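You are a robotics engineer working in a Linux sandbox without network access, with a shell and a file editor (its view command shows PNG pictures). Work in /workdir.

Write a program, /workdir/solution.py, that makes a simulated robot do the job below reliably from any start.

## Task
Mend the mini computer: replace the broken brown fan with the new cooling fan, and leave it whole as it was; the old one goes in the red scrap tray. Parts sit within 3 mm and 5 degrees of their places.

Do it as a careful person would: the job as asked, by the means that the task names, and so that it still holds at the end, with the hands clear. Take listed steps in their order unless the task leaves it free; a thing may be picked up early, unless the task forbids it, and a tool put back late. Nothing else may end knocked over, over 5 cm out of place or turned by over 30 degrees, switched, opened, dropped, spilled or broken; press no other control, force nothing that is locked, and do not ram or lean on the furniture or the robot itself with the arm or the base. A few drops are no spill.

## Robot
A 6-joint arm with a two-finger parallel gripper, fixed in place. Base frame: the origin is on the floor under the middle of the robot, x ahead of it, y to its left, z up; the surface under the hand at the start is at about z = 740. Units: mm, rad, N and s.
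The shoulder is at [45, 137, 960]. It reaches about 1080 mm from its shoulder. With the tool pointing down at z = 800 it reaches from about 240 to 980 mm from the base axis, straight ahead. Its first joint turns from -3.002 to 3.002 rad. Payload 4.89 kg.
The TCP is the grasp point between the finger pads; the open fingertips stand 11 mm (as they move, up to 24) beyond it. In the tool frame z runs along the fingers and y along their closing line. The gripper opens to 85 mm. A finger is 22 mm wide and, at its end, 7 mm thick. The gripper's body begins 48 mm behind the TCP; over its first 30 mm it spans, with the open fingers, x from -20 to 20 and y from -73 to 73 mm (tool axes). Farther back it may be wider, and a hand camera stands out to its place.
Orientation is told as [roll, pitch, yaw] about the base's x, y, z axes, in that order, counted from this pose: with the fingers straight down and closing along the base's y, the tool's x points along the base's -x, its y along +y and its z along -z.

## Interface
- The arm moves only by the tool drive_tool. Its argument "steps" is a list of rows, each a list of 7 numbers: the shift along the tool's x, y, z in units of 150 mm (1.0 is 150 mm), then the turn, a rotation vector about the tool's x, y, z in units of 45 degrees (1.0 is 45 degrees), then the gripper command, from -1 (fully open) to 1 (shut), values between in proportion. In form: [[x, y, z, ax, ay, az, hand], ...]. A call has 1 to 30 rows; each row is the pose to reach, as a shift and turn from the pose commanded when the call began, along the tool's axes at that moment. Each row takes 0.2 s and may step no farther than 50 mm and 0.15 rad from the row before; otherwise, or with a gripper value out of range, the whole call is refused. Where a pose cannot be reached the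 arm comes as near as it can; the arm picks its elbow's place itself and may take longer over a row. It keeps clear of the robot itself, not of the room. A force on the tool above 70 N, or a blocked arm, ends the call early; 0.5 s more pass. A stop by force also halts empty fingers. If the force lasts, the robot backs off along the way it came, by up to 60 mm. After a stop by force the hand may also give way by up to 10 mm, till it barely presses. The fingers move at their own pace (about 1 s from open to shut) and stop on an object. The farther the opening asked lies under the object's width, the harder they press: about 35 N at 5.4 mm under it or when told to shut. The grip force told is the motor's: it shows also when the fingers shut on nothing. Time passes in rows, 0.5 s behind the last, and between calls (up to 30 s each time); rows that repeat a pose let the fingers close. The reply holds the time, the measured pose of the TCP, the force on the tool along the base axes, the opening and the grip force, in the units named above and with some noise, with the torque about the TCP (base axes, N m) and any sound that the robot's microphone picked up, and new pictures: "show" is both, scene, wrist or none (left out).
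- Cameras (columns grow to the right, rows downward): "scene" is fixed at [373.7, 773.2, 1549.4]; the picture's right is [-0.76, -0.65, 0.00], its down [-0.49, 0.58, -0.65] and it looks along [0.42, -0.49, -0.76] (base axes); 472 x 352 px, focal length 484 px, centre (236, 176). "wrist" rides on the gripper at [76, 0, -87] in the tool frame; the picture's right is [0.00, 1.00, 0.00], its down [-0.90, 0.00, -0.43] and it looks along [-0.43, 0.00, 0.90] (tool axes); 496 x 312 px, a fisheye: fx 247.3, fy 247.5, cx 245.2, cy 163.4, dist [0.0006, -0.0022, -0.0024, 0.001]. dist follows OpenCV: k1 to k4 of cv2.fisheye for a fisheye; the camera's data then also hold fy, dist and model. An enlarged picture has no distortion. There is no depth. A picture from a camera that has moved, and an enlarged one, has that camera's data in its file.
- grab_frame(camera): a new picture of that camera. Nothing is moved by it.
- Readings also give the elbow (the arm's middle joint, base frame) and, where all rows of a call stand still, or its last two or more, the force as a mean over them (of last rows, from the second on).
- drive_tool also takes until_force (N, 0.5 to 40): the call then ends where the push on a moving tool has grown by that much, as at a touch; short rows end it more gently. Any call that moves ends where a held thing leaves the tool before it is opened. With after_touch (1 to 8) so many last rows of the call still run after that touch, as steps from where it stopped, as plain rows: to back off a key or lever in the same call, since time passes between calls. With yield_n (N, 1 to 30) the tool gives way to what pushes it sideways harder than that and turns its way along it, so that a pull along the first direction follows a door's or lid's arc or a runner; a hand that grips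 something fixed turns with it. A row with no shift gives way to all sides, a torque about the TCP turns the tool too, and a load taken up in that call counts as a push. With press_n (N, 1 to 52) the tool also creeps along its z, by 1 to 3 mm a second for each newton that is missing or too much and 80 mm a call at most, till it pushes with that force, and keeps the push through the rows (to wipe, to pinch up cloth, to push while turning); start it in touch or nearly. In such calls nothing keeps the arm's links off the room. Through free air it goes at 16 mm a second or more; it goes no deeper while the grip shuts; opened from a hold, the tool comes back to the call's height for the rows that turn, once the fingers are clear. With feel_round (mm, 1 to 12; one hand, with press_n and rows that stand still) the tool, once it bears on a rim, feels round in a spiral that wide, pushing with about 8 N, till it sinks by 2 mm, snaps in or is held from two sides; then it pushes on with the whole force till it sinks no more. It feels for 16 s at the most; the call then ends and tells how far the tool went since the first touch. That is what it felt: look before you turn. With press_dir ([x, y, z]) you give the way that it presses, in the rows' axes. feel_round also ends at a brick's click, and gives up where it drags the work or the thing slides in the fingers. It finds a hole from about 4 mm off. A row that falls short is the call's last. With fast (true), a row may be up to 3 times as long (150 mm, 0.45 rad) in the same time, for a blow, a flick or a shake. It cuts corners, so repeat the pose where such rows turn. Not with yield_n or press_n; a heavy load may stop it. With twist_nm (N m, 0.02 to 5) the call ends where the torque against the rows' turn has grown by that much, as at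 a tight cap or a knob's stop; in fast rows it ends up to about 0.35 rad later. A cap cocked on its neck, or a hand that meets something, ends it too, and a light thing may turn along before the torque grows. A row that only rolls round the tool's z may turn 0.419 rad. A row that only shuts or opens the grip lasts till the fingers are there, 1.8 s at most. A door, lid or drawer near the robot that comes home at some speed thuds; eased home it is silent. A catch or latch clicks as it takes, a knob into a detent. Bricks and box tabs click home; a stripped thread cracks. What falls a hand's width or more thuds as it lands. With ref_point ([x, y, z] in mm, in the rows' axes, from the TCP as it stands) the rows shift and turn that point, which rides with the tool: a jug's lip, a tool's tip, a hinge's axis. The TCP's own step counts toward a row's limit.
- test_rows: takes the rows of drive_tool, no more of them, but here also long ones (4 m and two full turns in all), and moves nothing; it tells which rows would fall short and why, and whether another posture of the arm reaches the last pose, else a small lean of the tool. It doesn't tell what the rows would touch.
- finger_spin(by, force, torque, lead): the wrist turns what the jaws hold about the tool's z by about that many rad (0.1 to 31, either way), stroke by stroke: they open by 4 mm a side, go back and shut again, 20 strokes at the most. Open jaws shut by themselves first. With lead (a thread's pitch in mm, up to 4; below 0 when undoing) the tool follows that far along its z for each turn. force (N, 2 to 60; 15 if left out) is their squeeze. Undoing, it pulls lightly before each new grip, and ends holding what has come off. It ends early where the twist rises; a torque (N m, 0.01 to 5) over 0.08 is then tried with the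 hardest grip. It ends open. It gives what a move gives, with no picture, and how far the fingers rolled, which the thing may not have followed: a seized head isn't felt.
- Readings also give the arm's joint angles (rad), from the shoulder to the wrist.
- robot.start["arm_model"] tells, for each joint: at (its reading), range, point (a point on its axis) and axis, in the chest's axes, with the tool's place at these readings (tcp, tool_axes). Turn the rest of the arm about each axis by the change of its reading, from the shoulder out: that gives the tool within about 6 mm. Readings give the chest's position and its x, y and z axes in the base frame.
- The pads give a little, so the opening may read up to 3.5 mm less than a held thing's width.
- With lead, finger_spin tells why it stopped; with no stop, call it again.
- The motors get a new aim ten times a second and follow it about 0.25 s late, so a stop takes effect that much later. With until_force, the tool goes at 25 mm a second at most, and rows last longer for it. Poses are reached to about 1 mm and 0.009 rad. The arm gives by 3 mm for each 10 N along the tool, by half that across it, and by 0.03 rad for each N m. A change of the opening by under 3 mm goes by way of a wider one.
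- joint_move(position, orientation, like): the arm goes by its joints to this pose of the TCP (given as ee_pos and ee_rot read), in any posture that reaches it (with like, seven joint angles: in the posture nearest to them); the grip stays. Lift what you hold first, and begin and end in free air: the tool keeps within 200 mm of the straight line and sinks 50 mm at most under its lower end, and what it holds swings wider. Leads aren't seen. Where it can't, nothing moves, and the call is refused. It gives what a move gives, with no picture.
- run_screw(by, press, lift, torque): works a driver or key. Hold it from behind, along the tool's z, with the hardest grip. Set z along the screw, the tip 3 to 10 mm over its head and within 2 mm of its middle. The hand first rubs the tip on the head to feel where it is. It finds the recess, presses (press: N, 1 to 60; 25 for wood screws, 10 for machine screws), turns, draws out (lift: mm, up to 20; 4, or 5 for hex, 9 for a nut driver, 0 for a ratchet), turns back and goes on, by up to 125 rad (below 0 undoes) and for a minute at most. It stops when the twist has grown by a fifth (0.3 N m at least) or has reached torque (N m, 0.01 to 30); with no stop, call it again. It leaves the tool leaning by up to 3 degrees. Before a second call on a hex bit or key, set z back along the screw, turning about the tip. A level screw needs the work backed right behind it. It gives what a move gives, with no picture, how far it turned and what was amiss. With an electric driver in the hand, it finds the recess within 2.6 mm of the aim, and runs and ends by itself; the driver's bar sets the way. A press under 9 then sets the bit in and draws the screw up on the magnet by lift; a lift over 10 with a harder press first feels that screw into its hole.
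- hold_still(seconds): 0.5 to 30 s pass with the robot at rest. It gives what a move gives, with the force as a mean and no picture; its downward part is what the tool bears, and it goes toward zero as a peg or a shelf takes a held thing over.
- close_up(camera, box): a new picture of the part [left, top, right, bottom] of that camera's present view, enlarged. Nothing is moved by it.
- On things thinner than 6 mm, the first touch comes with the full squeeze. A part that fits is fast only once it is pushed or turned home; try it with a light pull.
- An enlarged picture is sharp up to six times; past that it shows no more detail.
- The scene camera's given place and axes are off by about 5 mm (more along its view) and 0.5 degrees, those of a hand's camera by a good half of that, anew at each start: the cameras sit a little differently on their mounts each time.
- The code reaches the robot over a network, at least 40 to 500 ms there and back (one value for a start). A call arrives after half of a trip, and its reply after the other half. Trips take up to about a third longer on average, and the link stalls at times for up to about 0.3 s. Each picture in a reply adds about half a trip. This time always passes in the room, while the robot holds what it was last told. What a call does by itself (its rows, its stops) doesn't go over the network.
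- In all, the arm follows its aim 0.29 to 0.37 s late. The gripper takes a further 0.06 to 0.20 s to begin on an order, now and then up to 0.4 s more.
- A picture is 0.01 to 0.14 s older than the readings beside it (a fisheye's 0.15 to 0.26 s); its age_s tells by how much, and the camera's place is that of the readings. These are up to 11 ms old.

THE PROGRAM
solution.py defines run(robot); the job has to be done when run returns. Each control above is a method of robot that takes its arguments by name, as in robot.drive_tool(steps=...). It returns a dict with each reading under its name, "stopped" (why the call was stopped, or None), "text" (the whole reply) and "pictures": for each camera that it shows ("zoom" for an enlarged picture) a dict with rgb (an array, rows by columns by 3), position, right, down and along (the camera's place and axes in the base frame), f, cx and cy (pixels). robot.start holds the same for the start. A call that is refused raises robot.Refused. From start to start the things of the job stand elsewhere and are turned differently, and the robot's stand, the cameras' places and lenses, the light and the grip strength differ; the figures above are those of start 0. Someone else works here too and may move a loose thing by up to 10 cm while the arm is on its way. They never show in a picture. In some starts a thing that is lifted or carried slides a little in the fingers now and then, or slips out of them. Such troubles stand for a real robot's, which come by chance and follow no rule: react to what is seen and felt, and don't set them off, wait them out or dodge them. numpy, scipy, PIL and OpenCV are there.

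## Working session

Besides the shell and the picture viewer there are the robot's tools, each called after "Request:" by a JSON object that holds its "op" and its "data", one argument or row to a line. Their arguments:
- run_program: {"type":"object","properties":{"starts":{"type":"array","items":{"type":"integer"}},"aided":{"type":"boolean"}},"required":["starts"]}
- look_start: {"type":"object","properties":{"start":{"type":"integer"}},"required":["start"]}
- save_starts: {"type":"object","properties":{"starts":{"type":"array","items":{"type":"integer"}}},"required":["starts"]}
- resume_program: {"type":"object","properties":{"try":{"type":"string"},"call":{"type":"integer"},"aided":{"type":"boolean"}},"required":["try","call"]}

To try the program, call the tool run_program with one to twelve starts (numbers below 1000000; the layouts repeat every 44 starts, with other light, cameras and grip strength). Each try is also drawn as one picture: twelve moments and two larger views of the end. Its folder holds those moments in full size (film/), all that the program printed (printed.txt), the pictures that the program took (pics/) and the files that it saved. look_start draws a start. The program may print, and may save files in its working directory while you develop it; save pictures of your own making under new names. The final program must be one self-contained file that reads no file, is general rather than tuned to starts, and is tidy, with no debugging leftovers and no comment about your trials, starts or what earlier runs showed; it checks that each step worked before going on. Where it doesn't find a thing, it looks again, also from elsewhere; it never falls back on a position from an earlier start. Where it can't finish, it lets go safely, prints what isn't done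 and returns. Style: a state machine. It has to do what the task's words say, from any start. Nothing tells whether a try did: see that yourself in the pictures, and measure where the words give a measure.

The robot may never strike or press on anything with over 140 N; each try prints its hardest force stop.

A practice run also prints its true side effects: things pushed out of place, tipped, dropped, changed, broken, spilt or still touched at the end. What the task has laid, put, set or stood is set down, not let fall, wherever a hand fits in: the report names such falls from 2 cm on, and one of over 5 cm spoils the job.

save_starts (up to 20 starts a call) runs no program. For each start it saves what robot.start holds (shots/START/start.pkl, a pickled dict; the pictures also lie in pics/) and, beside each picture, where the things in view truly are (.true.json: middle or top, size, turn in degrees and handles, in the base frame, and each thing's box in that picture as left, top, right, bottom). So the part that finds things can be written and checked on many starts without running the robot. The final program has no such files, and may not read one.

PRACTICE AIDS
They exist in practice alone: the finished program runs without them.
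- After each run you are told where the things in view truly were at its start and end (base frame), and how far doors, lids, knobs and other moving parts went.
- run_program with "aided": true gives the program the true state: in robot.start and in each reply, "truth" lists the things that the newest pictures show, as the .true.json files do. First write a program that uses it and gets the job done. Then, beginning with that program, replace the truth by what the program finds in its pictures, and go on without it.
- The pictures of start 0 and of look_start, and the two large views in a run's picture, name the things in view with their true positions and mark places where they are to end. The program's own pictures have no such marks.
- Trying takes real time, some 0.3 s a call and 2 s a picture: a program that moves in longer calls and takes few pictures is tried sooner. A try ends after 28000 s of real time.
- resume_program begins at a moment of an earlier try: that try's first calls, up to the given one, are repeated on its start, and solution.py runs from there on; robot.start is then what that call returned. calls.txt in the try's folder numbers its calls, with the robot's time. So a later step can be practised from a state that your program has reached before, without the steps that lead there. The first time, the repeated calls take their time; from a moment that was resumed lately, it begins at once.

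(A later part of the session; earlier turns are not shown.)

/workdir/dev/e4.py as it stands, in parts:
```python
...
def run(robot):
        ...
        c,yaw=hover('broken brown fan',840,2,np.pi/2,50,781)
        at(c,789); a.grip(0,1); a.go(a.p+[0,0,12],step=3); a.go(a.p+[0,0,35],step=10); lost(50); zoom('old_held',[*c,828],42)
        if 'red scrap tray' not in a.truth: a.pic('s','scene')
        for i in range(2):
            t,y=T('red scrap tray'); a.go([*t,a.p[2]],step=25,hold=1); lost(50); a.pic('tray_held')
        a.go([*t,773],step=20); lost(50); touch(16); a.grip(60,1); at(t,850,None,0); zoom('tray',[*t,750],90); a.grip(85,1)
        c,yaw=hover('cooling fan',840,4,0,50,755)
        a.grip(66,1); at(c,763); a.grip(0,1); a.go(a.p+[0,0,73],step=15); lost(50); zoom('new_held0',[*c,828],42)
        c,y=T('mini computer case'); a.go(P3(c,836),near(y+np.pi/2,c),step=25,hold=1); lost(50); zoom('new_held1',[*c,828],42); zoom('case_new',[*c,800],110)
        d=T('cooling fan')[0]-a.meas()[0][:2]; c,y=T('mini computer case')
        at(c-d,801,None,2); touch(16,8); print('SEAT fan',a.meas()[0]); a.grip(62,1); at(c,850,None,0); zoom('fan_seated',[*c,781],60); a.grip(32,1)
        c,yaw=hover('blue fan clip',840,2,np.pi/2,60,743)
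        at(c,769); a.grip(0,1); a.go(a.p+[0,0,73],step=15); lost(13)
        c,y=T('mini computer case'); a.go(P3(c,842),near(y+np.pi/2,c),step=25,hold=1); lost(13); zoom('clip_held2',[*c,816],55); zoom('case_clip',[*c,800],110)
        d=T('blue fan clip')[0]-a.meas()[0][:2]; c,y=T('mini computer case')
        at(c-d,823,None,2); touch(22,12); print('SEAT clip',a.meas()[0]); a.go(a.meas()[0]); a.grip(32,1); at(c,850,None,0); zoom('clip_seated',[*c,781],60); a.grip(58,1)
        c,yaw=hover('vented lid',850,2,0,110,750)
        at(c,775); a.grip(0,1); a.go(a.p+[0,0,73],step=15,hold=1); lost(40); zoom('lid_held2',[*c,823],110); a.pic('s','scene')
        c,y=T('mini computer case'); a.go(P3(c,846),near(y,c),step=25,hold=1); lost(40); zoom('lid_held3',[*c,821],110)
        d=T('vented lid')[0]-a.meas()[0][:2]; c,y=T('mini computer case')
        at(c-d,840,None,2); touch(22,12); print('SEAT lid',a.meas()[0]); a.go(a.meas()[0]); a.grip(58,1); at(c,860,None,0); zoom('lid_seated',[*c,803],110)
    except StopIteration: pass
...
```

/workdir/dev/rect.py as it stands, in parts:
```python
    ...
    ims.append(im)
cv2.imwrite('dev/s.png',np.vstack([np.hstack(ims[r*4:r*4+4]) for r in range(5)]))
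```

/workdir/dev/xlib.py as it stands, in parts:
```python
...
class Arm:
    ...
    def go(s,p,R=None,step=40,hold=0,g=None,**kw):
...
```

Request:
{"op": "run_program", "data": {
  "starts": [10,38,16,2,22,46],
  "aided": true
}}

```text
start 10: the program ran to its end; ended at 160 s after 140 calls; force stops 0; side effects: none; picture: runs/008_start10/film.png
truly, at the start (base frame, mm): mini computer case middle [809.0, 525.0, 770.0], turned -70.0 degrees; cooling fan middle [679.0, 294.0, 747.0], turned 175.0 degrees; vented lid middle [809.0, 525.0, 805.0], turned -70.0 degrees; red scrap tray top [817.0, 310.0, 744.0], turned 86.0 degrees
truly, at the end (base frame, mm): mini computer case middle [809.0, 526.0, 770.0], turned -70.0 degrees; vented lid middle [809.0, 526.0, 806.0], turned -70.0 degrees; broken brown fan middle [818.0, 310.0, 751.0], turned -70.0 degrees; red scrap tray top [817.0, 310.0, 744.0], turned 86.0 degrees; red scrap tray middle [817.0, 310.0, 752.0], turned 86.0 degrees; computer leaflet middle [1092.0, 415.0, 873.0], turned -93.0 degrees
13] F [-0.5, -0.4, 0.2] M [-0.01, 0.0, -0.03] o 58.0 0.1 |   
t 143.4 cmd [589.  460.3 773.7] pos [586.7, 461.5, 774.5] [0.0, -0.007, 1.913] F [0.7, -0.6, 2.6] M [-0.23, -0.02, -0.08] o 40.0 35.4 |   [0.03, -0.02, 0.39]
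t 145.4 cmd [589.  460.3 846.7] pos [587.5, 461.0, 847.1] [0.0, -0.007, 1.913] F [-0.4, -0.3, -0.8] M [-0.03, 0.0, 0.01] o 40.0 35.2 |   
lid_held2 {'mini compu': ([809.0, 526.0, 770.0], -70.0, 0), 'cooling fa': ([809.0, 527.0, 773.0], -160.0, 0), 'vented lid': ([587.0, 462.0, 825.0], -70.0, 0), 'red scrap ': ([817.0, 310.0, 752.0], 86.0, 0), 'blue fan c': ([809.0, 526.0, 789.0], -70.0, 0), 'broken bro': ([818.0, 310.0, 751.0], -70.0, 0)}
t 149.3 cmd [809. 526. 846.] pos [808.6, 525.5, 844.9] [0.0, -0.007, 1.913] F [-0.1, -0.2, -0.5] M [0.02, -0.02, -0.03] o 40.0 35.6 |   
lid_held3 {'mini compu': ([809.0, 526.0, 770.0], -70.0, 0), 'cooling fa': ([809.0, 527.0, 773.0], -160.0, 0), 'vented lid': ([808.0, 527.0, 823.0], -70.0, 0), 'red scrap ': ([817.0, 310.0, 752.0], 86.0, 0), 'blue fan c': ([809.0, 526.0, 789.0], -70.0, 0), 'broken bro': ([818.0, 310.0, 751.0], -70.0, 0)}
t 151.0 cmd [809.6 524.5 840. ] pos [810.0, 524.2, 839.0] [0.0, -0.007, 1.913] F [-0.2, 0.4, -1.2] M [0.02, 0.03, -0.02] o 40.0 35.5 |   
t 152.0 cmd [809.2 524.8 841. ] pos [808.1, 524.4, 840.0] [0.0, -0.007, 1.913] F [-0.4, 0.0, -0.5] M [-0.01, 0.02, -0.04] o 40.0 34.9 |   
t 153.0 cmd [810.7 524.9 841. ] pos [810.1, 524.3, 840.7] [0.0, -0.007, 1.913] F [0.6, 0.6, -2.2] M [0.01, -0.03, 0.0] o 40.0 35.2 |   
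t 156.1 cmd [810.7 524.9 819. ] pos [809.5, 525.1, 828.6] [-0.002, -0.007, 1.913] F [-0.2, 0.7, 0.9] M [0.02, 0.01, 0.0] o 40.0 35.6 | stopped in row 11: the force on the tool changed b  
SEAT lid [809.5 525.1 828.6]
t 157.1 cmd [809.5 525.1 828.6] pos [809.5, 525.2, 828.6] [-0.002, -0.007, 1.913] F [0.1, -0.1, 0.4] M [-0.01, -0.04, -0.01] o 40.0 35.1 |   [0.0, -0.09, 0.5]
t 158.5 cmd [809.5 525.1 828.6] pos [809.6, 525.2, 828.0] [-0.002, -0.007, 1.913] F [-0.7, -0.4, 0.3] M [-0.06, 0.0, 0.02] o 58.5 0.1 |  snap [0.12, -0.14, 0.41]
t 159.7 cmd [809. 526. 846.] pos [809.6, 525.4, 845.6] [-0.002, -0.007, 1.913] F [-0.3, -0.1, 0.2] M [0.03, -0.03, -0.02] o 58.5 0.1 |   
lid_seated {'mini compu': ([809.0, 526.0, 770.0], -70.0, 0), 'cooling fa': ([809.0, 527.0, 773.0], -160.0, 0), 'vented lid': ([809.0, 526.0, 806.0], -70.0, 0), 'red scrap ': ([817.0, 310.0, 752.0], 86.0, 0), 'blue fan c': ([809.0, 526.0, 789.0], -70.0, 0), 'broken bro': ([818.0, 310.0, 751.0], -70.0, 0)}

start 38: the program ran to its end; ended at 95 s after 85 calls; force stops 0; side effects: none; picture: runs/008_start38/film.png
truly, at the start (base frame, mm): mini computer case middle [779.0, 474.0, 770.0], turned -142.0 degrees; cooling fan middle [676.0, 255.0, 747.0], turned 72.0 degrees; vented lid middle [779.0, 474.0, 805.0], turned -142.0 degrees; red scrap tray top [798.0, 186.0, 744.0], turned -111.0 degrees
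truly, at the end (base frame, mm): mini computer case middle [779.0, 474.0, 770.0], turned -142.0 degrees; cooling fan middle [598.0, 274.0, 747.0], turned 71.0 degrees; blue fan clip middle [539.0, 204.0, 747.0], turned -142.0 degrees; vented lid middle [557.0, 402.0, 752.0], turned -142.0 degrees; broken brown fan middle [798.0, 185.0, 751.0], turned -142.0 degrees; red scrap tray top [798.0, 186.0, 744.0], turned -111.0 degrees; red scrap tray middle [798.0, 186.0, 752.0], turned -111.0 degrees; computer leaflet middle [1045.0, 469.0, 873.0], turned -97.0 degrees
86. 773.] pos [797.3, 184.6, 771.4] [0.0, 0.007, -0.906] F [-0.4, 0.3, -0.5] M [0.0, 0.03, 0.0] o 49.8 26.3 |   
t 76.2 cmd [798. 186. 757.] pos [797.7, 184.8, 767.3] [0.0, 0.007, -0.906] F [0.1, 0.6, 0.0] M [0.0, 0.0, 0.0] o 49.8 26.6 | stopped in row 6: the force on the tool changed by  
t 77.4 cmd [797.7 184.8 767.3] pos [797.7, 184.9, 767.3] [0.0, 0.007, -0.906] F [-0.2, 0.3, 0.6] M [-0.01, -0.04, -0.01] o 60.0 0.1 |   [0.06, 0.08, 0.03]
t 79.0 cmd [798. 186. 850.] pos [796.9, 187.7, 849.9] [0.002, 0.005, -0.906] F [0.2, 0.4, 1.3] M [0.05, 0.02, 0.04] o 60.0 0.0 |   
tray {'mini compu': ([779.0, 474.0, 770.0], -142.0, 0), 'cooling fa': ([676.0, 255.0, 747.0], 72.0, 0), 'vented lid': ([557.0, 402.0, 752.0], -142.0, 0), 'red scrap ': ([798.0, 186.0, 752.0], -111.0, 0), 'broken bro': ([798.0, 185.0, 751.0], -142.0, 0), 'blue fan c': ([539.0, 204.0, 747.0], -142.0, 0)}
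t 81.1 cmd [798. 186. 850.] pos [797.0, 187.6, 849.7] [0.0, 0.007, -0.906] F [0.8, 0.0, -0.4] M [0.02, 0.01, 0.02] o 84.7 0.1 |   [-0.13, 0.07, 0.03]
t 83.2 cmd [676. 255. 840.] pos [676.1, 256.5, 840.2] [0.004, -0.009, -0.316] F [0.0, 0.6, 0.9] M [0.01, 0.0, 0.02] o 84.7 0.1 |   
cooling fan {'mini compu': ([779.0, 474.0, 770.0], -142.0, 0), 'cooling fa': ([676.0, 255.0, 747.0], 72.0, 0), 'vented lid': ([557.0, 402.0, 752.0], -142.0, 0), 'red scrap ': ([798.0, 186.0, 752.0], -111.0, 0), 'broken bro': ([798.0, 185.0, 751.0], -142.0, 0), 'blue fan c': ([539.0, 204.0, 747.0], -142.0, 0)}
t 85.1 cmd [676. 255. 840.] pos [676.2, 256.2, 840.0] [0.004, -0.007, -0.316] F [0.6, 0.4, 0.0] M [-0.01, -0.01, 0.01] o 66.0 0.1 |   [-0.07, -0.12, 0.12]
t 86.5 cmd [676. 255. 763.] pos [674.8, 253.8, 763.7] [0.002, -0.003, -0.316] F [-0.6, -0.3, 0.8] M [0.03, 0.0, -0.03] o 66.0 0.0 |   
t 87.5 cmd [677.2 256.2 762.3] pos [676.3, 255.1, 762.6] [0.002, -0.003, -0.316] F [-0.8, 0.0, -0.3] M [-0.02, 0.01, 0.0] o 66.0 0.0 |   
t 89.3 cmd [677.2 256.2 762.3] pos [675.5, 255.4, 763.7] [0.002, -0.003, -0.316] F [-2.0, -0.4, 4.7] M [0.0, 0.11, 0.0] o 0.0 19.5 |   [-0.79, -0.6, 2.53]
t 91.2 cmd [677.2 256.2 835.3] pos [676.9, 257.0, 834.0] [0.002, -0.005, -0.316] F [-0.3, 0.1, 0.1] M [-0.03, -0.01, -0.02] o 0.0 19.8 |   
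LOST
t 93.7 cmd [677.2 256.2 835.3] pos [677.1, 257.1, 834.6] [0.002, -0.005, -0.316] F [-0.5, -0.3, -1.0] M [0.02, 0.0, -0.01] o 85.2 0.0 |   [0.05, -0.15, 0.0]
t 95.1 cmd [677.2 256.2 900. ] pos [677.1, 256.5, 900.3] [0.002, -0.005, -0.316] F [0.8, -0.7, 0.0] M [-0.01, -0.05, -0.02] o 85.2 0.0 |

start 16: the program ran to its end; ended at 94 s after 86 calls; force stops 0; side effects: none; picture: runs/008_start16/film.png
truly, at the start (base frame, mm): mini computer case middle [629.0, 474.0, 770.0], turned -97.0 degrees; cooling fan middle [655.0, 210.0, 747.0], turned -124.0 degrees; vented lid middle [629.0, 474.0, 805.0], turned -97.0 degrees; red scrap tray top [809.0, 266.0, 744.0], turned -144.0 degrees
truly, at the end (base frame, mm): mini computer case middle [629.0, 474.0, 770.0], turned -97.0 degrees; cooling fan middle [693.0, 127.0, 747.0], turned -125.0 degrees; blue fan clip middle [449.0, 557.0, 747.0], turned -97.0 degrees; vented lid middle [422.0, 374.0, 752.0], turned -97.0 degrees; broken brown fan middle [808.0, 265.0, 751.0], turned -97.0 degrees; red scrap tray top [809.0, 266.0, 744.0], turned -144.0 degrees; red scrap tray middle [809.0, 266.0, 752.0], turned -144.0 degrees
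66. 757.] pos [807.9, 265.0, 767.0] [-0.005, 0.003, -0.127] F [0.3, 0.1, 0.4] M [0.02, -0.05, 0.01] o 49.9 21.7 | stopped in row 6: the force on the tool changed by  
t 74.8 cmd [807.9 265.  767. ] pos [807.9, 265.0, 767.0] [-0.005, 0.003, -0.127] F [-0.4, 0.0, -0.6] M [0.0, 0.0, 0.0] o 60.1 0.0 |   [0.09, 0.27, 0.06]
t 76.4 cmd [809. 266. 850.] pos [808.3, 266.6, 849.9] [-0.005, 0.003, -0.127] F [-1.1, 0.1, -0.6] M [-0.01, -0.01, 0.0] o 60.1 0.0 |   
tray {'mini compu': ([629.0, 474.0, 770.0], -97.0, 0), 'cooling fa': ([655.0, 210.0, 747.0], -124.0, 0), 'vented lid': ([422.0, 374.0, 752.0], -97.0, 0), 'red scrap ': ([809.0, 266.0, 752.0], -144.0, 0), 'blue fan c': ([449.0, 557.0, 747.0], -97.0, 0), 'broken bro': ([808.0, 265.0, 751.0], -97.0, 0)}
t 78.6 cmd [809. 266. 850.] pos [808.4, 266.6, 849.8] [-0.005, 0.003, -0.127] F [-0.2, -0.2, -0.1] M [0.01, 0.0, -0.05] o 85.3 0.0 |   [-0.17, 0.07, 0.01]
t 80.6 cmd [655. 210. 840.] pos [654.0, 209.2, 839.5] [0.002, -0.002, -0.595] F [-1.4, -0.2, -0.8] M [-0.03, 0.03, -0.02] o 85.3 0.1 |   
cooling fan {'mini compu': ([629.0, 474.0, 770.0], -97.0, 0), 'cooling fa': ([655.0, 210.0, 747.0], -124.0, 0), 'vented lid': ([422.0, 374.0, 752.0], -97.0, 0), 'red scrap ': ([809.0, 266.0, 752.0], -144.0, 0), 'blue fan c': ([449.0, 557.0, 747.0], -97.0, 0), 'broken bro': ([808.0, 265.0, 751.0], -97.0, 0)}
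t 82.5 cmd [655. 210. 840.] pos [654.1, 209.3, 839.3] [0.0, -0.002, -0.595] F [0.1, -0.1, -0.1] M [0.0, 0.0, 0.03] o 65.9 0.0 |   [-0.07, -0.09, 0.08]
t 83.9 cmd [655. 210. 763.] pos [655.0, 210.0, 762.3] [0.0, 0.0, -0.595] F [-0.8, -0.4, -0.1] M [0.01, -0.04, 0.0] o 65.9 0.1 |   
t 85.0 cmd [655.  210.  763.7] pos [655.0, 210.0, 762.5] [0.0, -0.002, -0.595] F [-0.1, -0.2, -0.5] M [-0.02, 0.0, 0.01] o 65.9 0.0 |   
t 87.0 cmd [655.  210.  763.7] pos [655.2, 209.9, 763.8] [0.0, -0.002, -0.595] F [-0.6, -1.1, 3.1] M [0.0, 0.02, 0.04] o 0.0 12.6 |   [-0.46, -0.17, 2.33]
t 88.8 cmd [655.  210.  836.7] pos [655.3, 209.2, 836.1] [0.0, -0.002, -0.595] F [-0.4, 0.4, -0.3] M [0.01, -0.03, 0.03] o 0.0 12.3 |   
LOST
t 91.5 cmd [655.  210.  836.7] pos [655.3, 209.2, 835.9] [0.0, -0.002, -0.595] F [-0.5, -0.2, 0.4] M [-0.01, -0.03, 0.01] o 85.3 0.1 |   [0.06, -0.06, -0.07]
t 93.0 cmd [655. 210. 900.] pos [654.7, 210.4, 899.7] [0.0, -0.002, -0.595] F [0.1, 0.4, 0.1] M [0.0, 0.0, 0.03] o 85.3 0.0 |   
t 94.0 cmd [655.3 209.6 900.3] pos [655.4, 209.9, 899.6] [0.0, -0.002, -0.595] F [-0.5, -0.1, -0.2] M [0.01, 0.02, 0.03] o 85.3 0.1 |

start 2: the program ran to its end; ended at 140 s after 140 calls; force stops 0; side effects: none; picture: runs/008_start2/film.png
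truly, at the start (base frame, mm): mini computer case middle [544.0, 437.0, 770.0], turned -36.0 degrees; cooling fan middle [586.0, 267.0, 747.0], turned 97.0 degrees; vented lid middle [544.0, 437.0, 805.0], turned -36.0 degrees; red scrap tray top [775.0, 346.0, 744.0], turned -78.0 degrees; red scrap tray middle [775.0, 346.0, 752.0], turned -78.0 degrees
truly, at the end (base frame, mm): mini computer case middle [543.0, 437.0, 770.0], turned -36.0 degrees; vented lid middle [543.0, 437.0, 809.0], turned -36.0 degrees; broken brown fan middle [775.0, 348.0, 751.0], turned -36.0 degrees; red scrap tray top [775.0, 346.0, 744.0], turned -78.0 degrees; red scrap tray middle [775.0, 346.0, 752.0], turned -78.0 degrees; computer leaflet middle [980.0, 440.0, 873.0], turned -85.0 degrees
.7, 774.5] [0.0, -0.005, -0.63] F [-0.5, 0.0, -0.9] M [0.04, 0.05, -0.02] o 58.2 0.2 |   
t 125.3 cmd [313.8 433.8 777.4] pos [312.6, 432.8, 774.8] [0.0, -0.005, -0.63] F [-0.3, 0.0, -0.1] M [0.06, 0.03, -0.02] o 39.8 38.1 |   [0.07, 0.32, 0.43]
t 127.3 cmd [313.8 433.8 850.4] pos [311.7, 433.6, 849.5] [0.0, -0.005, -0.63] F [0.4, 0.5, -1.9] M [0.0, 0.0, 0.02] o 39.8 37.6 |   
lid_held2 {'mini compu': ([543.0, 437.0, 770.0], -36.0, 0), 'cooling fa': ([542.0, 440.0, 782.0], 144.0, 0), 'vented lid': ([312.0, 434.0, 826.0], -36.0, 0), 'red scrap ': ([775.0, 346.0, 752.0], -78.0, 0), 'blue fan c': ([544.0, 437.0, 796.0], -36.0, 0), 'broken bro': ([775.0, 348.0, 751.0], -36.0, 0)}
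t 130.7 cmd [543. 437. 846.] pos [541.1, 438.8, 844.5] [0.0, -0.005, -0.63] F [0.7, -0.2, -1.7] M [0.01, 0.02, -0.01] o 39.8 37.8 |   
lid_held3 {'mini compu': ([543.0, 437.0, 770.0], -36.0, 0), 'cooling fa': ([542.0, 440.0, 782.0], 144.0, 0), 'vented lid': ([541.0, 439.0, 822.0], -36.0, 0), 'red scrap ': ([775.0, 346.0, 752.0], -78.0, 0), 'blue fan c': ([544.0, 437.0, 796.0], -36.0, 0), 'broken bro': ([775.0, 348.0, 751.0], -36.0, 0)}
t 132.1 cmd [543.1 436.8 840. ] pos [542.0, 438.1, 839.7] [0.0, -0.005, -0.63] F [0.1, 0.0, -0.8] M [-0.02, 0.0, -0.01] o 39.8 37.7 |   
t 133.0 cmd [544.2 435.5 840.3] pos [544.0, 436.7, 839.8] [0.0, -0.005, -0.63] F [0.3, 0.6, -1.0] M [0.0, 0.0, 0.04] o 39.8 37.6 |   
t 133.9 cmd [543.3 435.6 840.5] pos [543.0, 436.5, 839.7] [0.0, -0.005, -0.63] F [0.7, 0.6, -1.5] M [-0.01, 0.02, 0.0] o 39.8 37.8 |   
t 136.4 cmd [543.3 435.6 818.5] pos [543.1, 437.2, 831.7] [0.0, -0.005, -0.628] F [-0.4, -0.1, -0.2] M [-0.04, -0.02, 0.06] o 39.8 37.7 | stopped in row 9: the force on the tool changed by  
SEAT lid [543.1 437.2 831.7]
t 137.3 cmd [543.1 437.2 831.7] pos [542.4, 436.7, 831.9] [0.0, -0.007, -0.63] F [1.3, -0.9, -0.6] M [-0.01, -0.03, 0.01] o 39.8 38.1 |   [0.62, 0.3, 0.59]
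t 138.6 cmd [543.1 437.2 831.7] pos [542.4, 436.7, 831.9] [0.0, -0.007, -0.63] F [-0.5, -0.5, 0.9] M [0.01, 0.0, 0.01] o 57.9 0.0 |   [0.31, -0.06, 0.24]
t 139.7 cmd [543. 437. 860.] pos [543.0, 436.1, 859.9] [0.0, -0.007, -0.63] F [0.1, -0.7, 0.2] M [0.01, 0.04, 0.01] o 57.9 0.1 |   
lid_seated {'mini compu': ([543.0, 437.0, 770.0], -36.0, 0), 'cooling fa': ([542.0, 440.0, 781.0], 144.0, 0), 'vented lid': ([543.0, 437.0, 809.0], -36.0, 0), 'red scrap ': ([775.0, 346.0, 752.0], -78.0, 0), 'blue fan c': ([544.0, 436.0, 796.0], -36.0, 0), 'broken bro': ([775.0, 348.0, 751.0], -36.0, 0)}

start 22: the program ran to its end; ended at 105 s after 89 calls; force stops 0; side effects: none; picture: runs/008_start22/film.png
truly, at the start (base frame, mm): mini computer case middle [818.0, 67.0, 770.0], turned -163.0 degrees; cooling fan middle [888.0, -199.0, 747.0], turned 85.0 degrees; vented lid middle [818.0, 67.0, 805.0], turned -163.0 degrees; red scrap tray top [717.0, -174.0, 744.0], turned -156.0 degrees; red scrap tray middle [717.0, -174.0, 752.0], turned -156.0 degrees
truly, at the end (base frame, mm): mini computer case middle [818.0, 67.0, 770.0], turned -163.0 degrees; cooling fan middle [876.0, -105.0, 747.0], turned 20.0 degrees; blue fan clip middle [686.0, 207.0, 747.0], turned -163.0 degrees; vented lid middle [578.0, 41.0, 752.0], turned -163.0 degrees; broken brown fan middle [718.0, -174.0, 751.0], turned -163.0 degrees; red scrap tray top [717.0, -174.0, 744.0], turned -156.0 degrees; red scrap tray middle [717.0, -174.0, 752.0], turned -156.0 degrees; computer leaflet middle [1120.0, -234.0, 873.0], turned -143.0 degrees
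888.0, -199.0, 747.0], 85.0, 0), 'vented lid': ([578.0, 41.0, 752.0], -163.0, 0), 'red scrap ': ([717.0, -174.0, 752.0], -156.0, 0), 'broken bro': ([718.0, -174.0, 751.0], -163.0, 0), 'blue fan c': ([686.0, 207.0, 747.0], -163.0, 0)}
t 85.0 cmd [ 717. -174.  850.] pos [717.2, -174.2, 851.0] [0.002, -0.004, -1.269] F [-0.4, -0.4, -0.1] M [-0.02, -0.01, -0.02] o 84.9 0.2 |   [0.02, 0.07, -0.12]
t 87.9 cmd [ 888. -199.  840.] pos [887.2, -199.1, 840.0] [0.003, 0.005, -0.089] F [0.0, -0.8, 0.7] M [0.0, -0.03, -0.01] o 84.9 0.1 |   
cooling fan {'mini compu': ([818.0, 67.0, 770.0], -163.0, 0), 'cooling fa': ([888.0, -199.0, 747.0], 85.0, 0), 'vented lid': ([578.0, 41.0, 752.0], -163.0, 0), 'red scrap ': ([717.0, -174.0, 752.0], -156.0, 0), 'broken bro': ([718.0, -174.0, 751.0], -163.0, 0), 'blue fan c': ([686.0, 207.0, 747.0], -163.0, 0)}
t 90.0 cmd [ 888. -199.  840.] pos [887.2, -199.1, 840.2] [0.004, 0.005, -0.091] F [-0.5, 0.7, -0.3] M [0.02, 0.01, 0.04] o 66.0 0.0 |   [-0.08, 0.04, 0.02]
t 91.5 cmd [ 888. -199.  763.] pos [887.6, -199.9, 762.5] [0.004, 0.005, -0.091] F [0.1, 0.8, -0.5] M [0.0, 0.0, 0.01] o 66.0 0.0 |   
t 92.6 cmd [ 888.4 -198.1  763.5] pos [888.0, -198.6, 762.7] [0.004, 0.005, -0.091] F [-0.5, 0.4, -0.4] M [-0.01, 0.01, 0.01] o 66.0 0.0 |   
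t 94.8 cmd [ 888.4 -198.1  763.5] pos [888.0, -198.5, 762.7] [0.004, 0.005, -0.091] F [0.0, 0.5, -0.2] M [-0.01, 0.03, 0.0] o 49.7 27.9 |   [0.06, 0.07, 0.1]
t 96.7 cmd [ 888.4 -198.1  836.5] pos [888.1, -198.7, 835.5] [0.004, 0.005, -0.091] F [-0.4, 0.9, 0.4] M [0.01, 0.03, -0.02] o 49.7 27.6 |   
new_held0 {'mini compu': ([818.0, 67.0, 770.0], -163.0, 0), 'cooling fa': ([888.0, -199.0, 813.0], 85.0, 1), 'vented lid': ([578.0, 41.0, 752.0], -163.0, 0), 'red scrap ': ([717.0, -174.0, 752.0], -156.0, 0), 'broken bro': ([718.0, -174.0, 751.0], -163.0, 0), 'blue fan c': ([686.0, 207.0, 747.0], -163.0, 0)}
t 99.3 cmd [818.  67. 836.] pos [860.9, -93.1, 836.2] [0.0, 0.0, -0.562] F [0.8, 0.7, -1.2] M [0.05, 0.0, 0.01] o 13.3 1.0 | stopped in row 7: the held thing left the tool; th  
LOST
t 102.3 cmd [860.9 -93.1 836.2] pos [861.6, -95.8, 836.5] [0.002, 0.0, -0.546] F [0.0, -0.2, -0.7] M [0.0, 0.01, 0.04] o 85.2 0.1 |   [0.05, 0.0, -0.04]
t 103.8 cmd [860.9 -93.1 900. ] pos [862.0, -95.0, 901.0] [0.002, 0.0, -0.546] F [-0.6, 0.1, -1.0] M [-0.03, 0.01, -0.02] o 85.2 0.1 |   
t 104.8 cmd [859.8 -91.2 899. ] pos [860.9, -93.7, 899.1] [0.002, 0.0, -0.546] F [-0.5, 0.3, -0.5] M [0.01, 0.0, -0.01] o 85.2 0.1 |

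start 46: the program ran to its end; ended at 138 s after 131 calls; force stops 0; side effects: none; picture: runs/008_start46/film.png
truly, at the start (base frame, mm): mini computer case middle [544.0, 437.0, 770.0], turned -36.0 degrees; cooling fan middle [586.0, 267.0, 747.0], turned 97.0 degrees; vented lid middle [544.0, 437.0, 805.0], turned -36.0 degrees; red scrap tray top [775.0, 346.0, 744.0], turned -78.0 degrees
truly, at the end (base frame, mm): mini computer case middle [544.0, 437.0, 770.0], turned -36.0 degrees; cooling fan middle [543.0, 437.0, 773.0], turned 144.0 degrees; blue fan clip middle [544.0, 437.0, 789.0], turned -36.0 degrees; vented lid middle [314.0, 436.0, 752.0], turned -35.0 degrees; broken brown fan middle [774.0, 345.0, 751.0], turned -36.0 degrees; red scrap tray top [775.0, 346.0, 744.0], turned -78.0 degrees
0] o 12.5 27.1 | stopped in row 11: the force on the tool changed b snap 
SEAT clip [543.7 437.1 810.2]
t 118.3 cmd [543.7 437.1 810.2] pos [543.7, 437.1, 810.2] [0.002, 0.0, 0.944] F [-2.1, -3.3, -0.4] M [0.02, -0.01, 0.02] o 12.5 26.2 |   [-2.47, -2.91, 0.33]
t 120.0 cmd [543.7 437.1 810.2] pos [543.7, 437.1, 810.2] [0.002, 0.0, 0.944] F [-0.2, 0.0, -0.3] M [0.01, 0.01, 0.02] o 32.1 0.0 |   [-0.26, 0.0, 0.21]
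t 121.2 cmd [544. 437. 850.] pos [544.3, 437.6, 848.9] [0.002, -0.002, 0.944] F [1.1, 0.0, -0.8] M [-0.03, 0.01, -0.02] o 32.1 0.1 |   
clip_seated {'mini compu': ([544.0, 437.0, 770.0], -36.0, 0), 'cooling fa': ([543.0, 437.0, 773.0], 144.0, 0), 'vented lid': ([313.0, 432.0, 752.0], -36.0, 0), 'red scrap ': ([775.0, 346.0, 752.0], -78.0, 0), 'blue fan c': ([544.0, 437.0, 789.0], -36.0, 0), 'broken bro': ([774.0, 345.0, 751.0], -36.0, 0)}
t 122.9 cmd [544. 437. 850.] pos [544.3, 437.7, 848.8] [0.002, 0.0, 0.944] F [-0.5, -0.9, -0.2] M [0.0, -0.01, 0.04] o 58.4 0.0 |   [-0.3, 0.21, 0.11]
t 126.2 cmd [313. 432. 850.] pos [314.2, 432.1, 849.7] [0.002, -0.005, -0.626] F [0.1, 0.4, 0.3] M [0.03, -0.02, 0.01] o 58.4 0.1 |   
vented lid {'mini compu': ([544.0, 437.0, 770.0], -36.0, 0), 'cooling fa': ([543.0, 437.0, 773.0], 144.0, 0), 'vented lid': ([313.0, 432.0, 752.0], -36.0, 0), 'red scrap ': ([775.0, 346.0, 752.0], -78.0, 0), 'blue fan c': ([544.0, 437.0, 789.0], -36.0, 0), 'broken bro': ([774.0, 345.0, 751.0], -36.0, 0)}
t 128.0 cmd [313. 432. 775.] pos [312.0, 432.2, 775.5] [0.0, -0.005, -0.626] F [1.1, -1.0, 0.1] M [0.0, -0.01, 0.0] o 58.4 0.0 |   
t 128.9 cmd [314.  431.8 774.5] pos [312.7, 431.5, 775.5] [0.0, -0.004, -0.626] F [-0.8, 0.4, -0.5] M [0.0, 0.0, 0.03] o 58.4 0.1 |   
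t 131.2 cmd [314.  431.8 774.5] pos [312.6, 431.5, 775.6] [0.0, -0.004, -0.626] F [0.0, 0.4, -0.3] M [0.03, 0.01, -0.01] o 40.0 26.2 |   [0.05, 0.03, 0.33]
t 133.4 cmd [314.  431.8 847.5] pos [312.6, 433.0, 848.0] [-0.005, -0.004, -0.627] F [-0.4, 0.1, 0.4] M [0.0, 0.01, 0.0] o 0.2 20.4 | stopped in row 6: the held thing left the tool; th  
LOST
t 135.9 cmd [312.6 433.  848. ] pos [312.6, 433.0, 847.9] [-0.005, -0.004, -0.627] F [0.3, 0.1, -0.1] M [0.0, -0.02, 0.01] o 84.4 0.1 |   [0.08, 0.05, 0.13]
t 137.3 cmd [312.6 433.  900. ] pos [311.1, 434.1, 900.3] [-0.005, -0.004, -0.627] F [0.3, 0.3, 0.1] M [-0.01, -0.01, -0.03] o 84.4 0.0 |   
t 138.2 cmd [314.1 431.9 899.7] pos [312.7, 432.9, 899.1] [-0.005, -0.004, -0.627] F [0.2, 0.3, 0.0] M [0.0, 0.01, 0.02] o 84.4 0.0 |
```

```bash
cd /workdir; grep -A32 "^cooling fan" runs/008_start2/printed.txt | cut -c1-250; echo; grep -n "held thing" runs/008*/printed.txt | cut -c1-200; python3 - <<'E'
import pickle,cv2,numpy as np
def sheet(items,out,cols=4):
    ims=[]
    for run,tag in items:
        for e in pickle.load(open(f'runs/{run}/log.pkl','rb')):
            if e['tag']==tag:
                im=np.zeros((496,496,3),np.uint8); r=e['P']['rgb'][:,:,::-1]; im[:r.shape[0],:r.shape[1]]=r
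                cv2.putText(im,run+' '+tag,(3,14),0,.5,(0,255,255),1); ims.append(im)
    while len(ims)%cols: ims.append(np.zeros((496,496,3),np.uint8))
    cv2.imwrite(out,np.vstack([np.hstack(ims[i:i+cols]) for i in range(0,len(ims),cols)]))
sheet([('008_start2',t) for t in ('cooling fan','new_held0','new_held1','case_new','fan_seated','clip_held2','clip_seated','lid_held3')]+[('008_start22','lost'),('008_start46','lost')],'dev/s.png')
E
```

```text
cooling fan {'mini compu': ([543.0, 437.0, 770.0], -36.0, 0), 'cooling fa': ([586.0, 267.0, 747.0], 97.0, 0), 'vented lid': ([312.0, 432.0, 752.0], -36.0, 0), 'red scrap ': ([775.0, 346.0, 752.0], -78.0, 0), 'blue fan c': ([516.0, 151.0, 747.0], -36.
t 76.2 cmd [586. 267. 840.] pos [586.0, 268.3, 838.8] [0.002, -0.004, 0.119] F [0.8, -0.4, 0.2] M [0.0, 0.04, 0.0] o 66.4 0.1 |   [0.0, 0.17, 0.06]
t 77.5 cmd [586. 267. 763.] pos [586.6, 266.6, 761.9] [0.001, -0.002, 0.119] F [0.2, -0.5, 0.1] M [-0.02, -0.01, -0.02] o 66.4 0.0 |   
t 78.4 cmd [585.4 267.4 764.1] pos [586.3, 267.4, 763.1] [0.001, -0.004, 0.119] F [-0.6, -0.1, 0.5] M [-0.02, 0.0, -0.01] o 66.4 0.1 |   
t 80.6 cmd [585.4 267.4 764.1] pos [586.2, 267.4, 763.3] [0.001, -0.004, 0.119] F [-0.1, 0.4, 0.3] M [0.0, -0.02, 0.03] o 50.0 37.7 |   [0.04, -0.02, 0.37]
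t 82.3 cmd [585.4 267.4 837.1] pos [586.9, 269.1, 836.1] [0.001, -0.004, 0.119] F [0.0, 0.8, -0.2] M [-0.01, -0.01, 0.0] o 50.0 38.0 |   
new_held0 {'mini compu': ([543.0, 437.0, 770.0], -36.0, 0), 'cooling fa': ([586.0, 269.0, 820.0], 97.0, 0), 'vented lid': ([312.0, 432.0, 752.0], -36.0, 0), 'red scrap ': ([775.0, 346.0, 752.0], -78.0, 0), 'blue fan c': ([516.0, 151.0, 747.0], -36.0,
t 85.0 cmd [543. 437. 836.] pos [542.0, 437.6, 834.0] [-0.002, 0.002, 0.944] F [0.6, -0.5, -0.3] M [-0.02, -0.01, 0.02] o 50.0 37.6 |   
new_held1 {'mini compu': ([543.0, 437.0, 770.0], -36.0, 0), 'cooling fa': ([542.0, 437.0, 818.0], 144.0, 1), 'vented lid': ([312.0, 432.0, 752.0], -36.0, 0), 'red scrap ': ([775.0, 346.0, 752.0], -78.0, 0), 'blue fan c': ([516.0, 151.0, 747.0], -36.0
case_new {'mini compu': ([543.0, 437.0, 770.0], -36.0, 0), 'cooling fa': ([542.0, 437.0, 818.0], 144.0, 1), 'vented lid': ([312.0, 432.0, 752.0], -36.0, 0), 'red scrap ': ([775.0, 346.0, 752.0], -78.0, 0), 'blue fan c': ([516.0, 151.0, 747.0], -36.0,
t 86.7 cmd [543.  437.6 801. ] pos [542.8, 436.6, 799.3] [-0.002, 0.002, 0.944] F [0.2, 0.6, -0.3] M [0.01, -0.01, 0.0] o 50.0 37.7 |   
t 87.8 cmd [543.2 438.6 802.7] pos [543.8, 437.3, 801.5] [-0.002, 0.002, 0.944] F [-0.2, 0.9, 0.0] M [-0.02, -0.04, -0.02] o 50.0 37.8 |   
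t 88.7 cmd [542.4 438.9 802.2] pos [542.8, 439.0, 801.5] [-0.002, 0.002, 0.944] F [-0.2, 0.0, -0.4] M [0.0, -0.01, -0.01] o 50.0 38.0 |   
t 90.4 cmd [542.4 438.9 786.2] pos [542.4, 440.0, 797.4] [0.002, -0.003, 0.944] F [0.1, -0.2, 0.5] M [0.01, 0.0, -0.01] o 50.0 38.3 | stopped in row 6: the force on the tool changed by  
SEAT fan [542.4 440.  797.4]
t 91.7 cmd [542.4 440.  797.4] pos [542.3, 440.0, 797.4] [0.002, -0.003, 0.944] F [0.9, -0.1, -0.4] M [-0.01, -0.01, -0.01] o 61.5 0.2 |   [-0.01, 0.19, 0.07]
t 93.0 cmd [543. 437. 850.] pos [542.4, 437.6, 848.1] [0.002, -0.003, 0.944] F [-0.7, 0.3, -0.1] M [0.01, -0.01, 0.02] o 61.5 0.0 |   
fan_seated {'mini compu': ([543.0, 437.0, 770.0], -36.0, 0), 'cooling fa': ([542.0, 439.0, 782.0], 144.0, 0), 'vented lid': ([312.0, 432.0, 752.0], -36.0, 0), 'red scrap ': ([775.0, 346.0, 752.0], -78.0, 0), 'blue fan c': ([516.0, 151.0, 747.0], -36.
t 94.9 cmd [543. 437. 850.] pos [542.4, 437.7, 848.1] [0.002, -0.004, 0.946] F [0.9, 0.6, -0.4] M [0.01, -0.03, -0.04] o 31.7 0.1 |   [0.05, 0.03, 0.07]
t 97.4 cmd [516. 151. 840.] pos [518.0, 148.0, 839.8] [0.0, 0.002, 0.936] F [-0.4, -0.2, -0.5] M [-0.02, -0.04, -0.02] o 31.7 0.0 |   
blue fan clip {'mini compu': ([543.0, 437.0, 770.0], -36.0, 0), 'cooling fa': ([542.0, 439.0, 782.0], 144.0, 0), 'vented lid': ([312.0, 432.0, 752.0], -36.0, 0), 'red scrap ': ([775.0, 346.0, 752.0], -78.0, 0), 'blue fan c': ([516.0, 151.0, 747.0], -
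t 99.0 cmd [516. 151. 769.] pos [512.9, 149.5, 769.2] [0.0, 0.002, 0.937] F [-1.1, -0.2, 0.8] M [0.03, -0.01, 0.0] o 31.7 0.1 |   
t 99.9 cmd [519.1 152.5 768.8] pos [517.1, 150.9, 769.2] [0.0, 0.003, 0.937] F [-0.5, 0.2, 0.1] M [0.0, 0.01, 0.02] o 31.7 0.0 |   
t 101.5 cmd [519.1 152.5 768.8] pos [517.1, 150.9, 769.2] [0.0, 0.002, 0.937] F [-0.1, 0.2, -0.3] M [-0.01, -0.03, 0.02] o 12.9 38.7 |   [-0.09, 0.02, 0.13]
t 103.2 cmd [519.1 152.5 841.8] pos [517.3, 150.9, 842.3] [0.0, 0.002, 0.937] F [-0.5, 0.0, 0.6] M [0.0, 0.01, 0.02] o 12.9 39.1 |   
t 106.5 cmd [543. 437. 842.] pos [542.6, 436.1, 840.7] [0.0, 0.002, 0.937] F [0.0, -0.7, 0.1] M [-0.03, -0.02, 0.03] o 12.9 38.7 |   
clip_held2 {'mini compu': ([543.0, 437.0, 770.0], -36.0, 0), 'cooling fa': ([542.0, 439.0, 782.0], 144.0, 0), 'vented lid': ([312.0, 432.0, 752.0], -36.0, 0), 'red scrap ': ([775.0, 346.0, 752.0], -78.0, 0), 'blue fan c': ([542.0, 435.0, 819.0], -36.
case_clip {'mini compu': ([543.0, 437.0, 770.0], -36.0, 0), 'cooling fa': ([542.0, 439.0, 782.0], 144.0, 0), 'vented lid': ([312.0, 432.0, 752.0], -36.0, 0), 'red scrap ': ([775.0, 346.0, 752.0], -78.0, 0), 'blue fan c': ([542.0, 435.0, 819.0], -36.0
t 108.3 cmd [543.6 438.1 823. ] pos [542.9, 437.3, 821.3] [0.0, 0.002, 0.937] F [0.0, -0.1, 0.3] M [0.04, 0.0, -0.01] o 12.9 38.8 |   
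t 109.2 cmd [544.3 438.9 824.7] pos [544.3, 438.5, 823.4] [0.0, 0.002, 0.937] F [-0.5, -0.5, 0.1] M [-0.04, 0.0, -0.01] o 12.9 39.3 |   
t 110.2 cmd [543.6 438.5 824.3] pos [543.9, 438.2, 823.2] [0.0, 0.002, 0.937] F [0.1, -1.0, -0.4] M [0.01, 0.01, 0.03] o 12.9 38.4 |   
t 112.3 cmd [543.6 438.5 802.3] pos [544.6, 437.2, 818.2] [0.0, 0.002, 0.937] F [0.5, 0.1, 1.4] M [-0.01, 0.0, 0.0] o 12.9 38.9 | stopped in row 7: the force on the tool changed by  
SEAT clip [544.6 437.2 818.2]

runs/008_start22/printed.txt:63:t 99.3 cmd [818.  67. 836.] pos [860.9, -93.1, 836.2] [0.0, 0.0, -0.562] F [0.8, 0.7, -1.2] M [0.05, 0.0, 0.01] o 13.3 1.0 | stopped in row 7: the held thing left the t
runs/008_start46/printed.txt:99:t 133.4 cmd [314.  431.8 847.5] pos [312.6, 433.0, 848.0] [-0.005, -0.004, -0.627] F [-0.4, 0.1, 0.4] M [0.0, 0.01, 0.0] o 0.2 20.4 | stopped in row 6: the held thing l
```

View /workdir/dev/s.png

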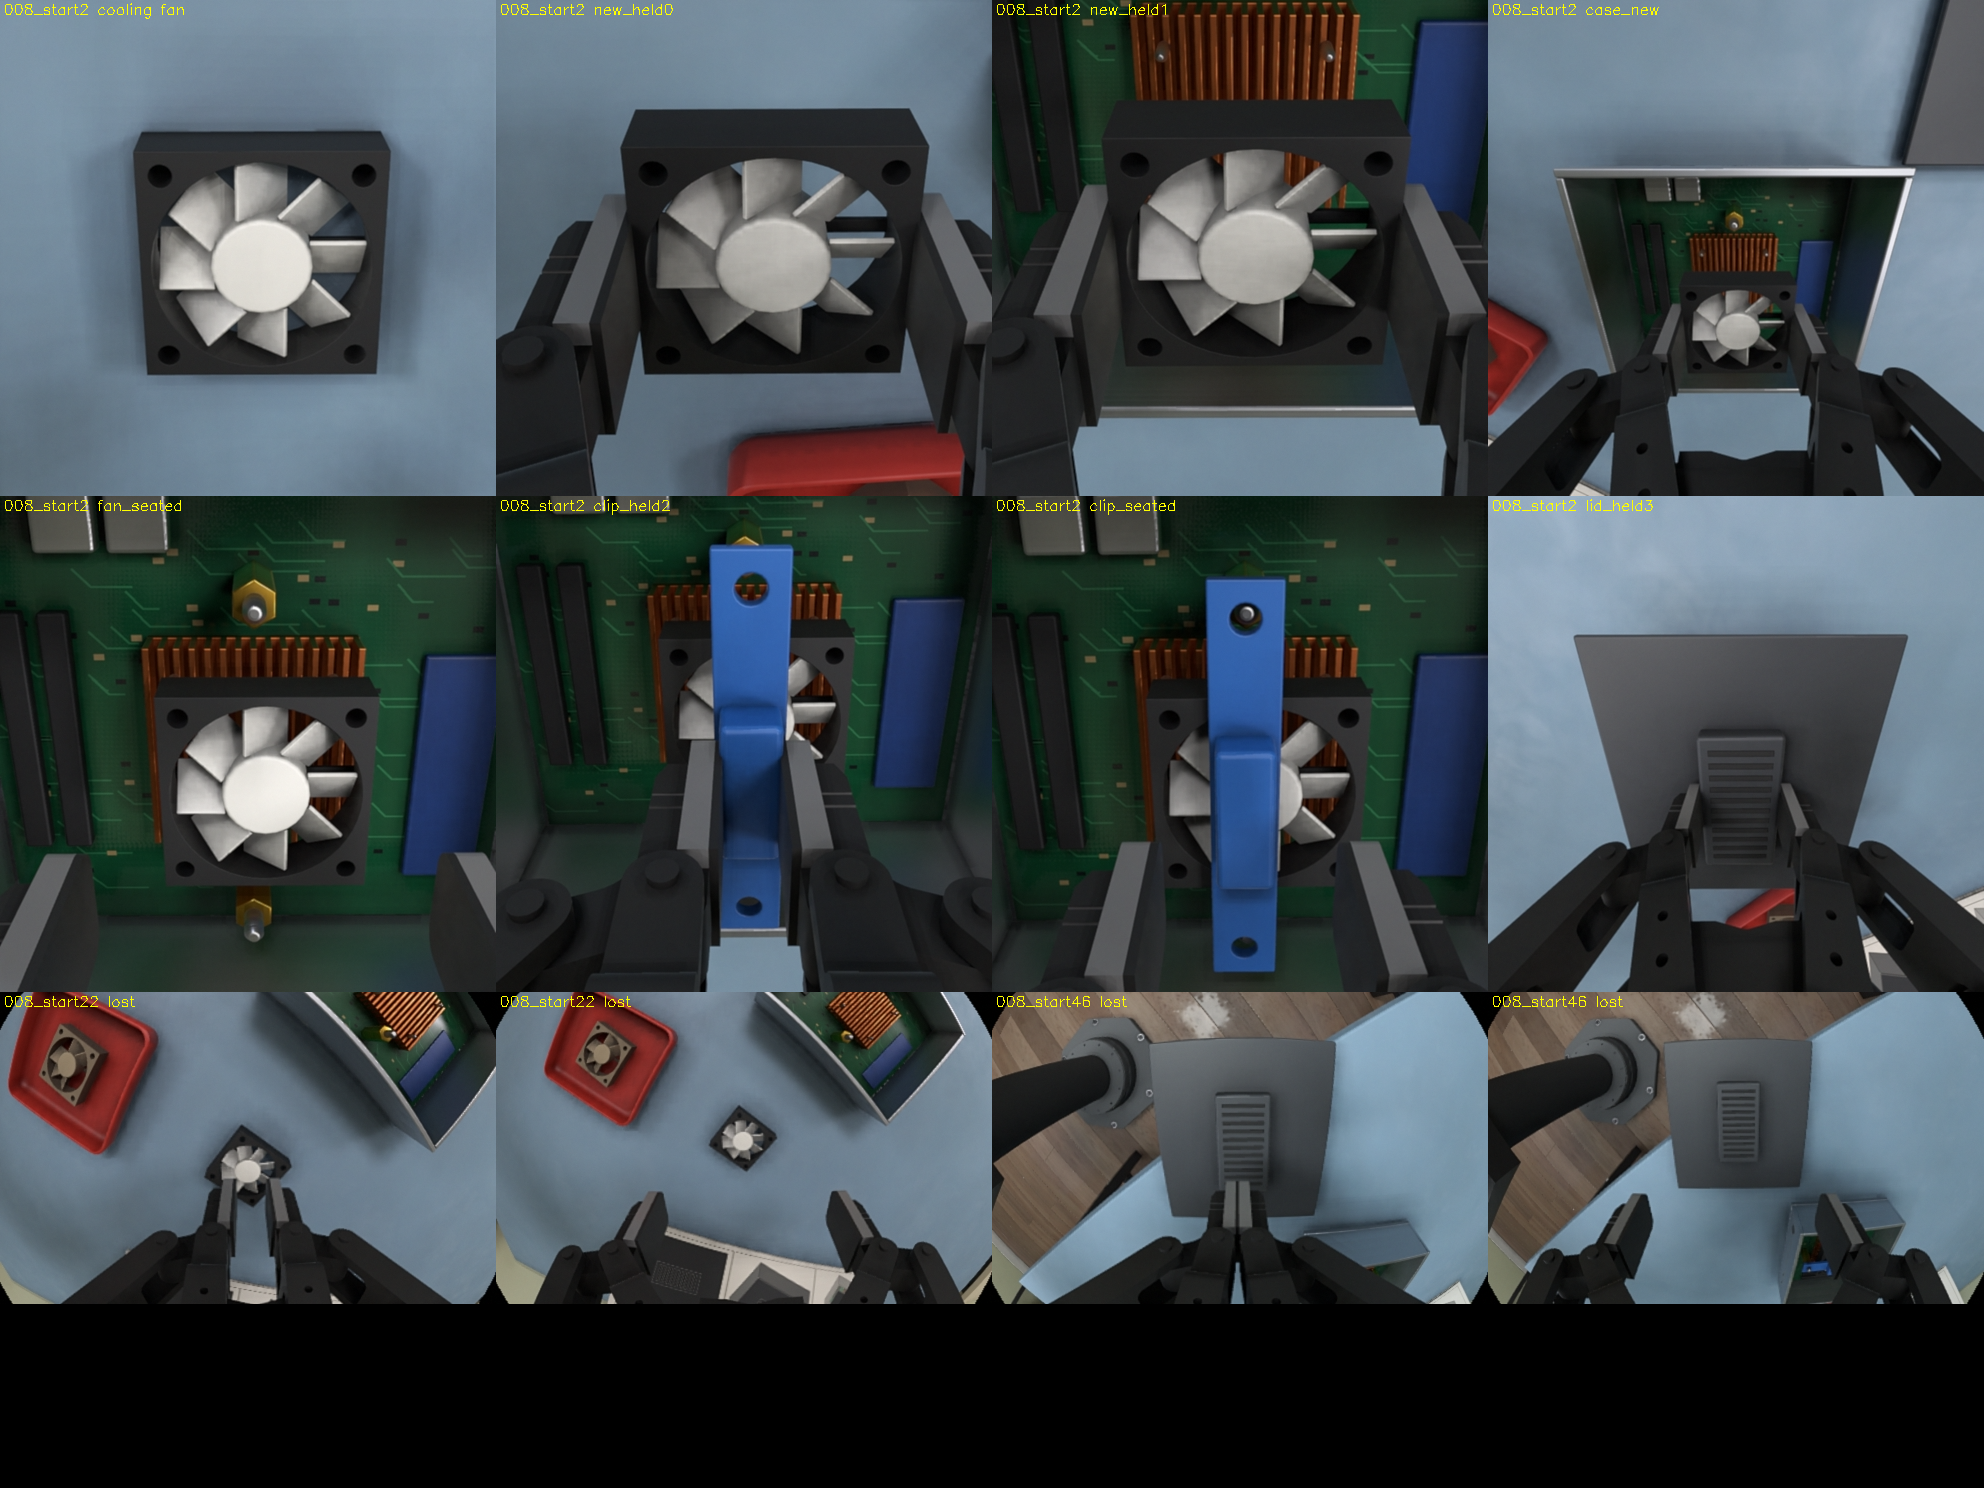

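```bash
cd /workdir; cat > dev/e5.py <<'E'
def run(robot):
    a=Arm(robot); L=[]
    def rec(tag):
        r=a.last; L.append((tag,a.p.copy(),a.R.copy(),r['ee_pos'],r['ee_rot'],r['joint angles'],r['time']))
    c=np.array([620,400,850.]); u=np.array([560,400,0.]);u/=np.linalg.norm(u); t=np.array([-u[1],u[0],0]); z=np.array([0,0,1.])
    a.go(c,0.3,hold=1); rec('start')
    for k in range(3): a.go(a.p,hold=4); rec('hold')
    for name,d in (('tan',t),('rad',u),('z',z)):
        for sg in (1,-1,1):
            for k in range(10): a.go(a.p+d*.4*sg); rec(name)
    y=0.3
    for sg in (1,-1,1):
        for k in range(10): y+=.002*sg; a.go(a.p,y); rec('yaw')
    rng=np.random.default_rng(0)
    for k in range(12):
        a.go(c+rng.normal(size=3)*30,hold=0); rec('far')
        a.go(c,hold=0); rec('back'); a.go(c-z*8,step=2); rec('down');  a.go(c-z*16,step=2,until_force=8); rec('downf')
    pickle.dump(L,open('L.pkl','wb'))
E
cat dev/xlib.py dev/e5.py > solution.py
```

```text
(no output)
```

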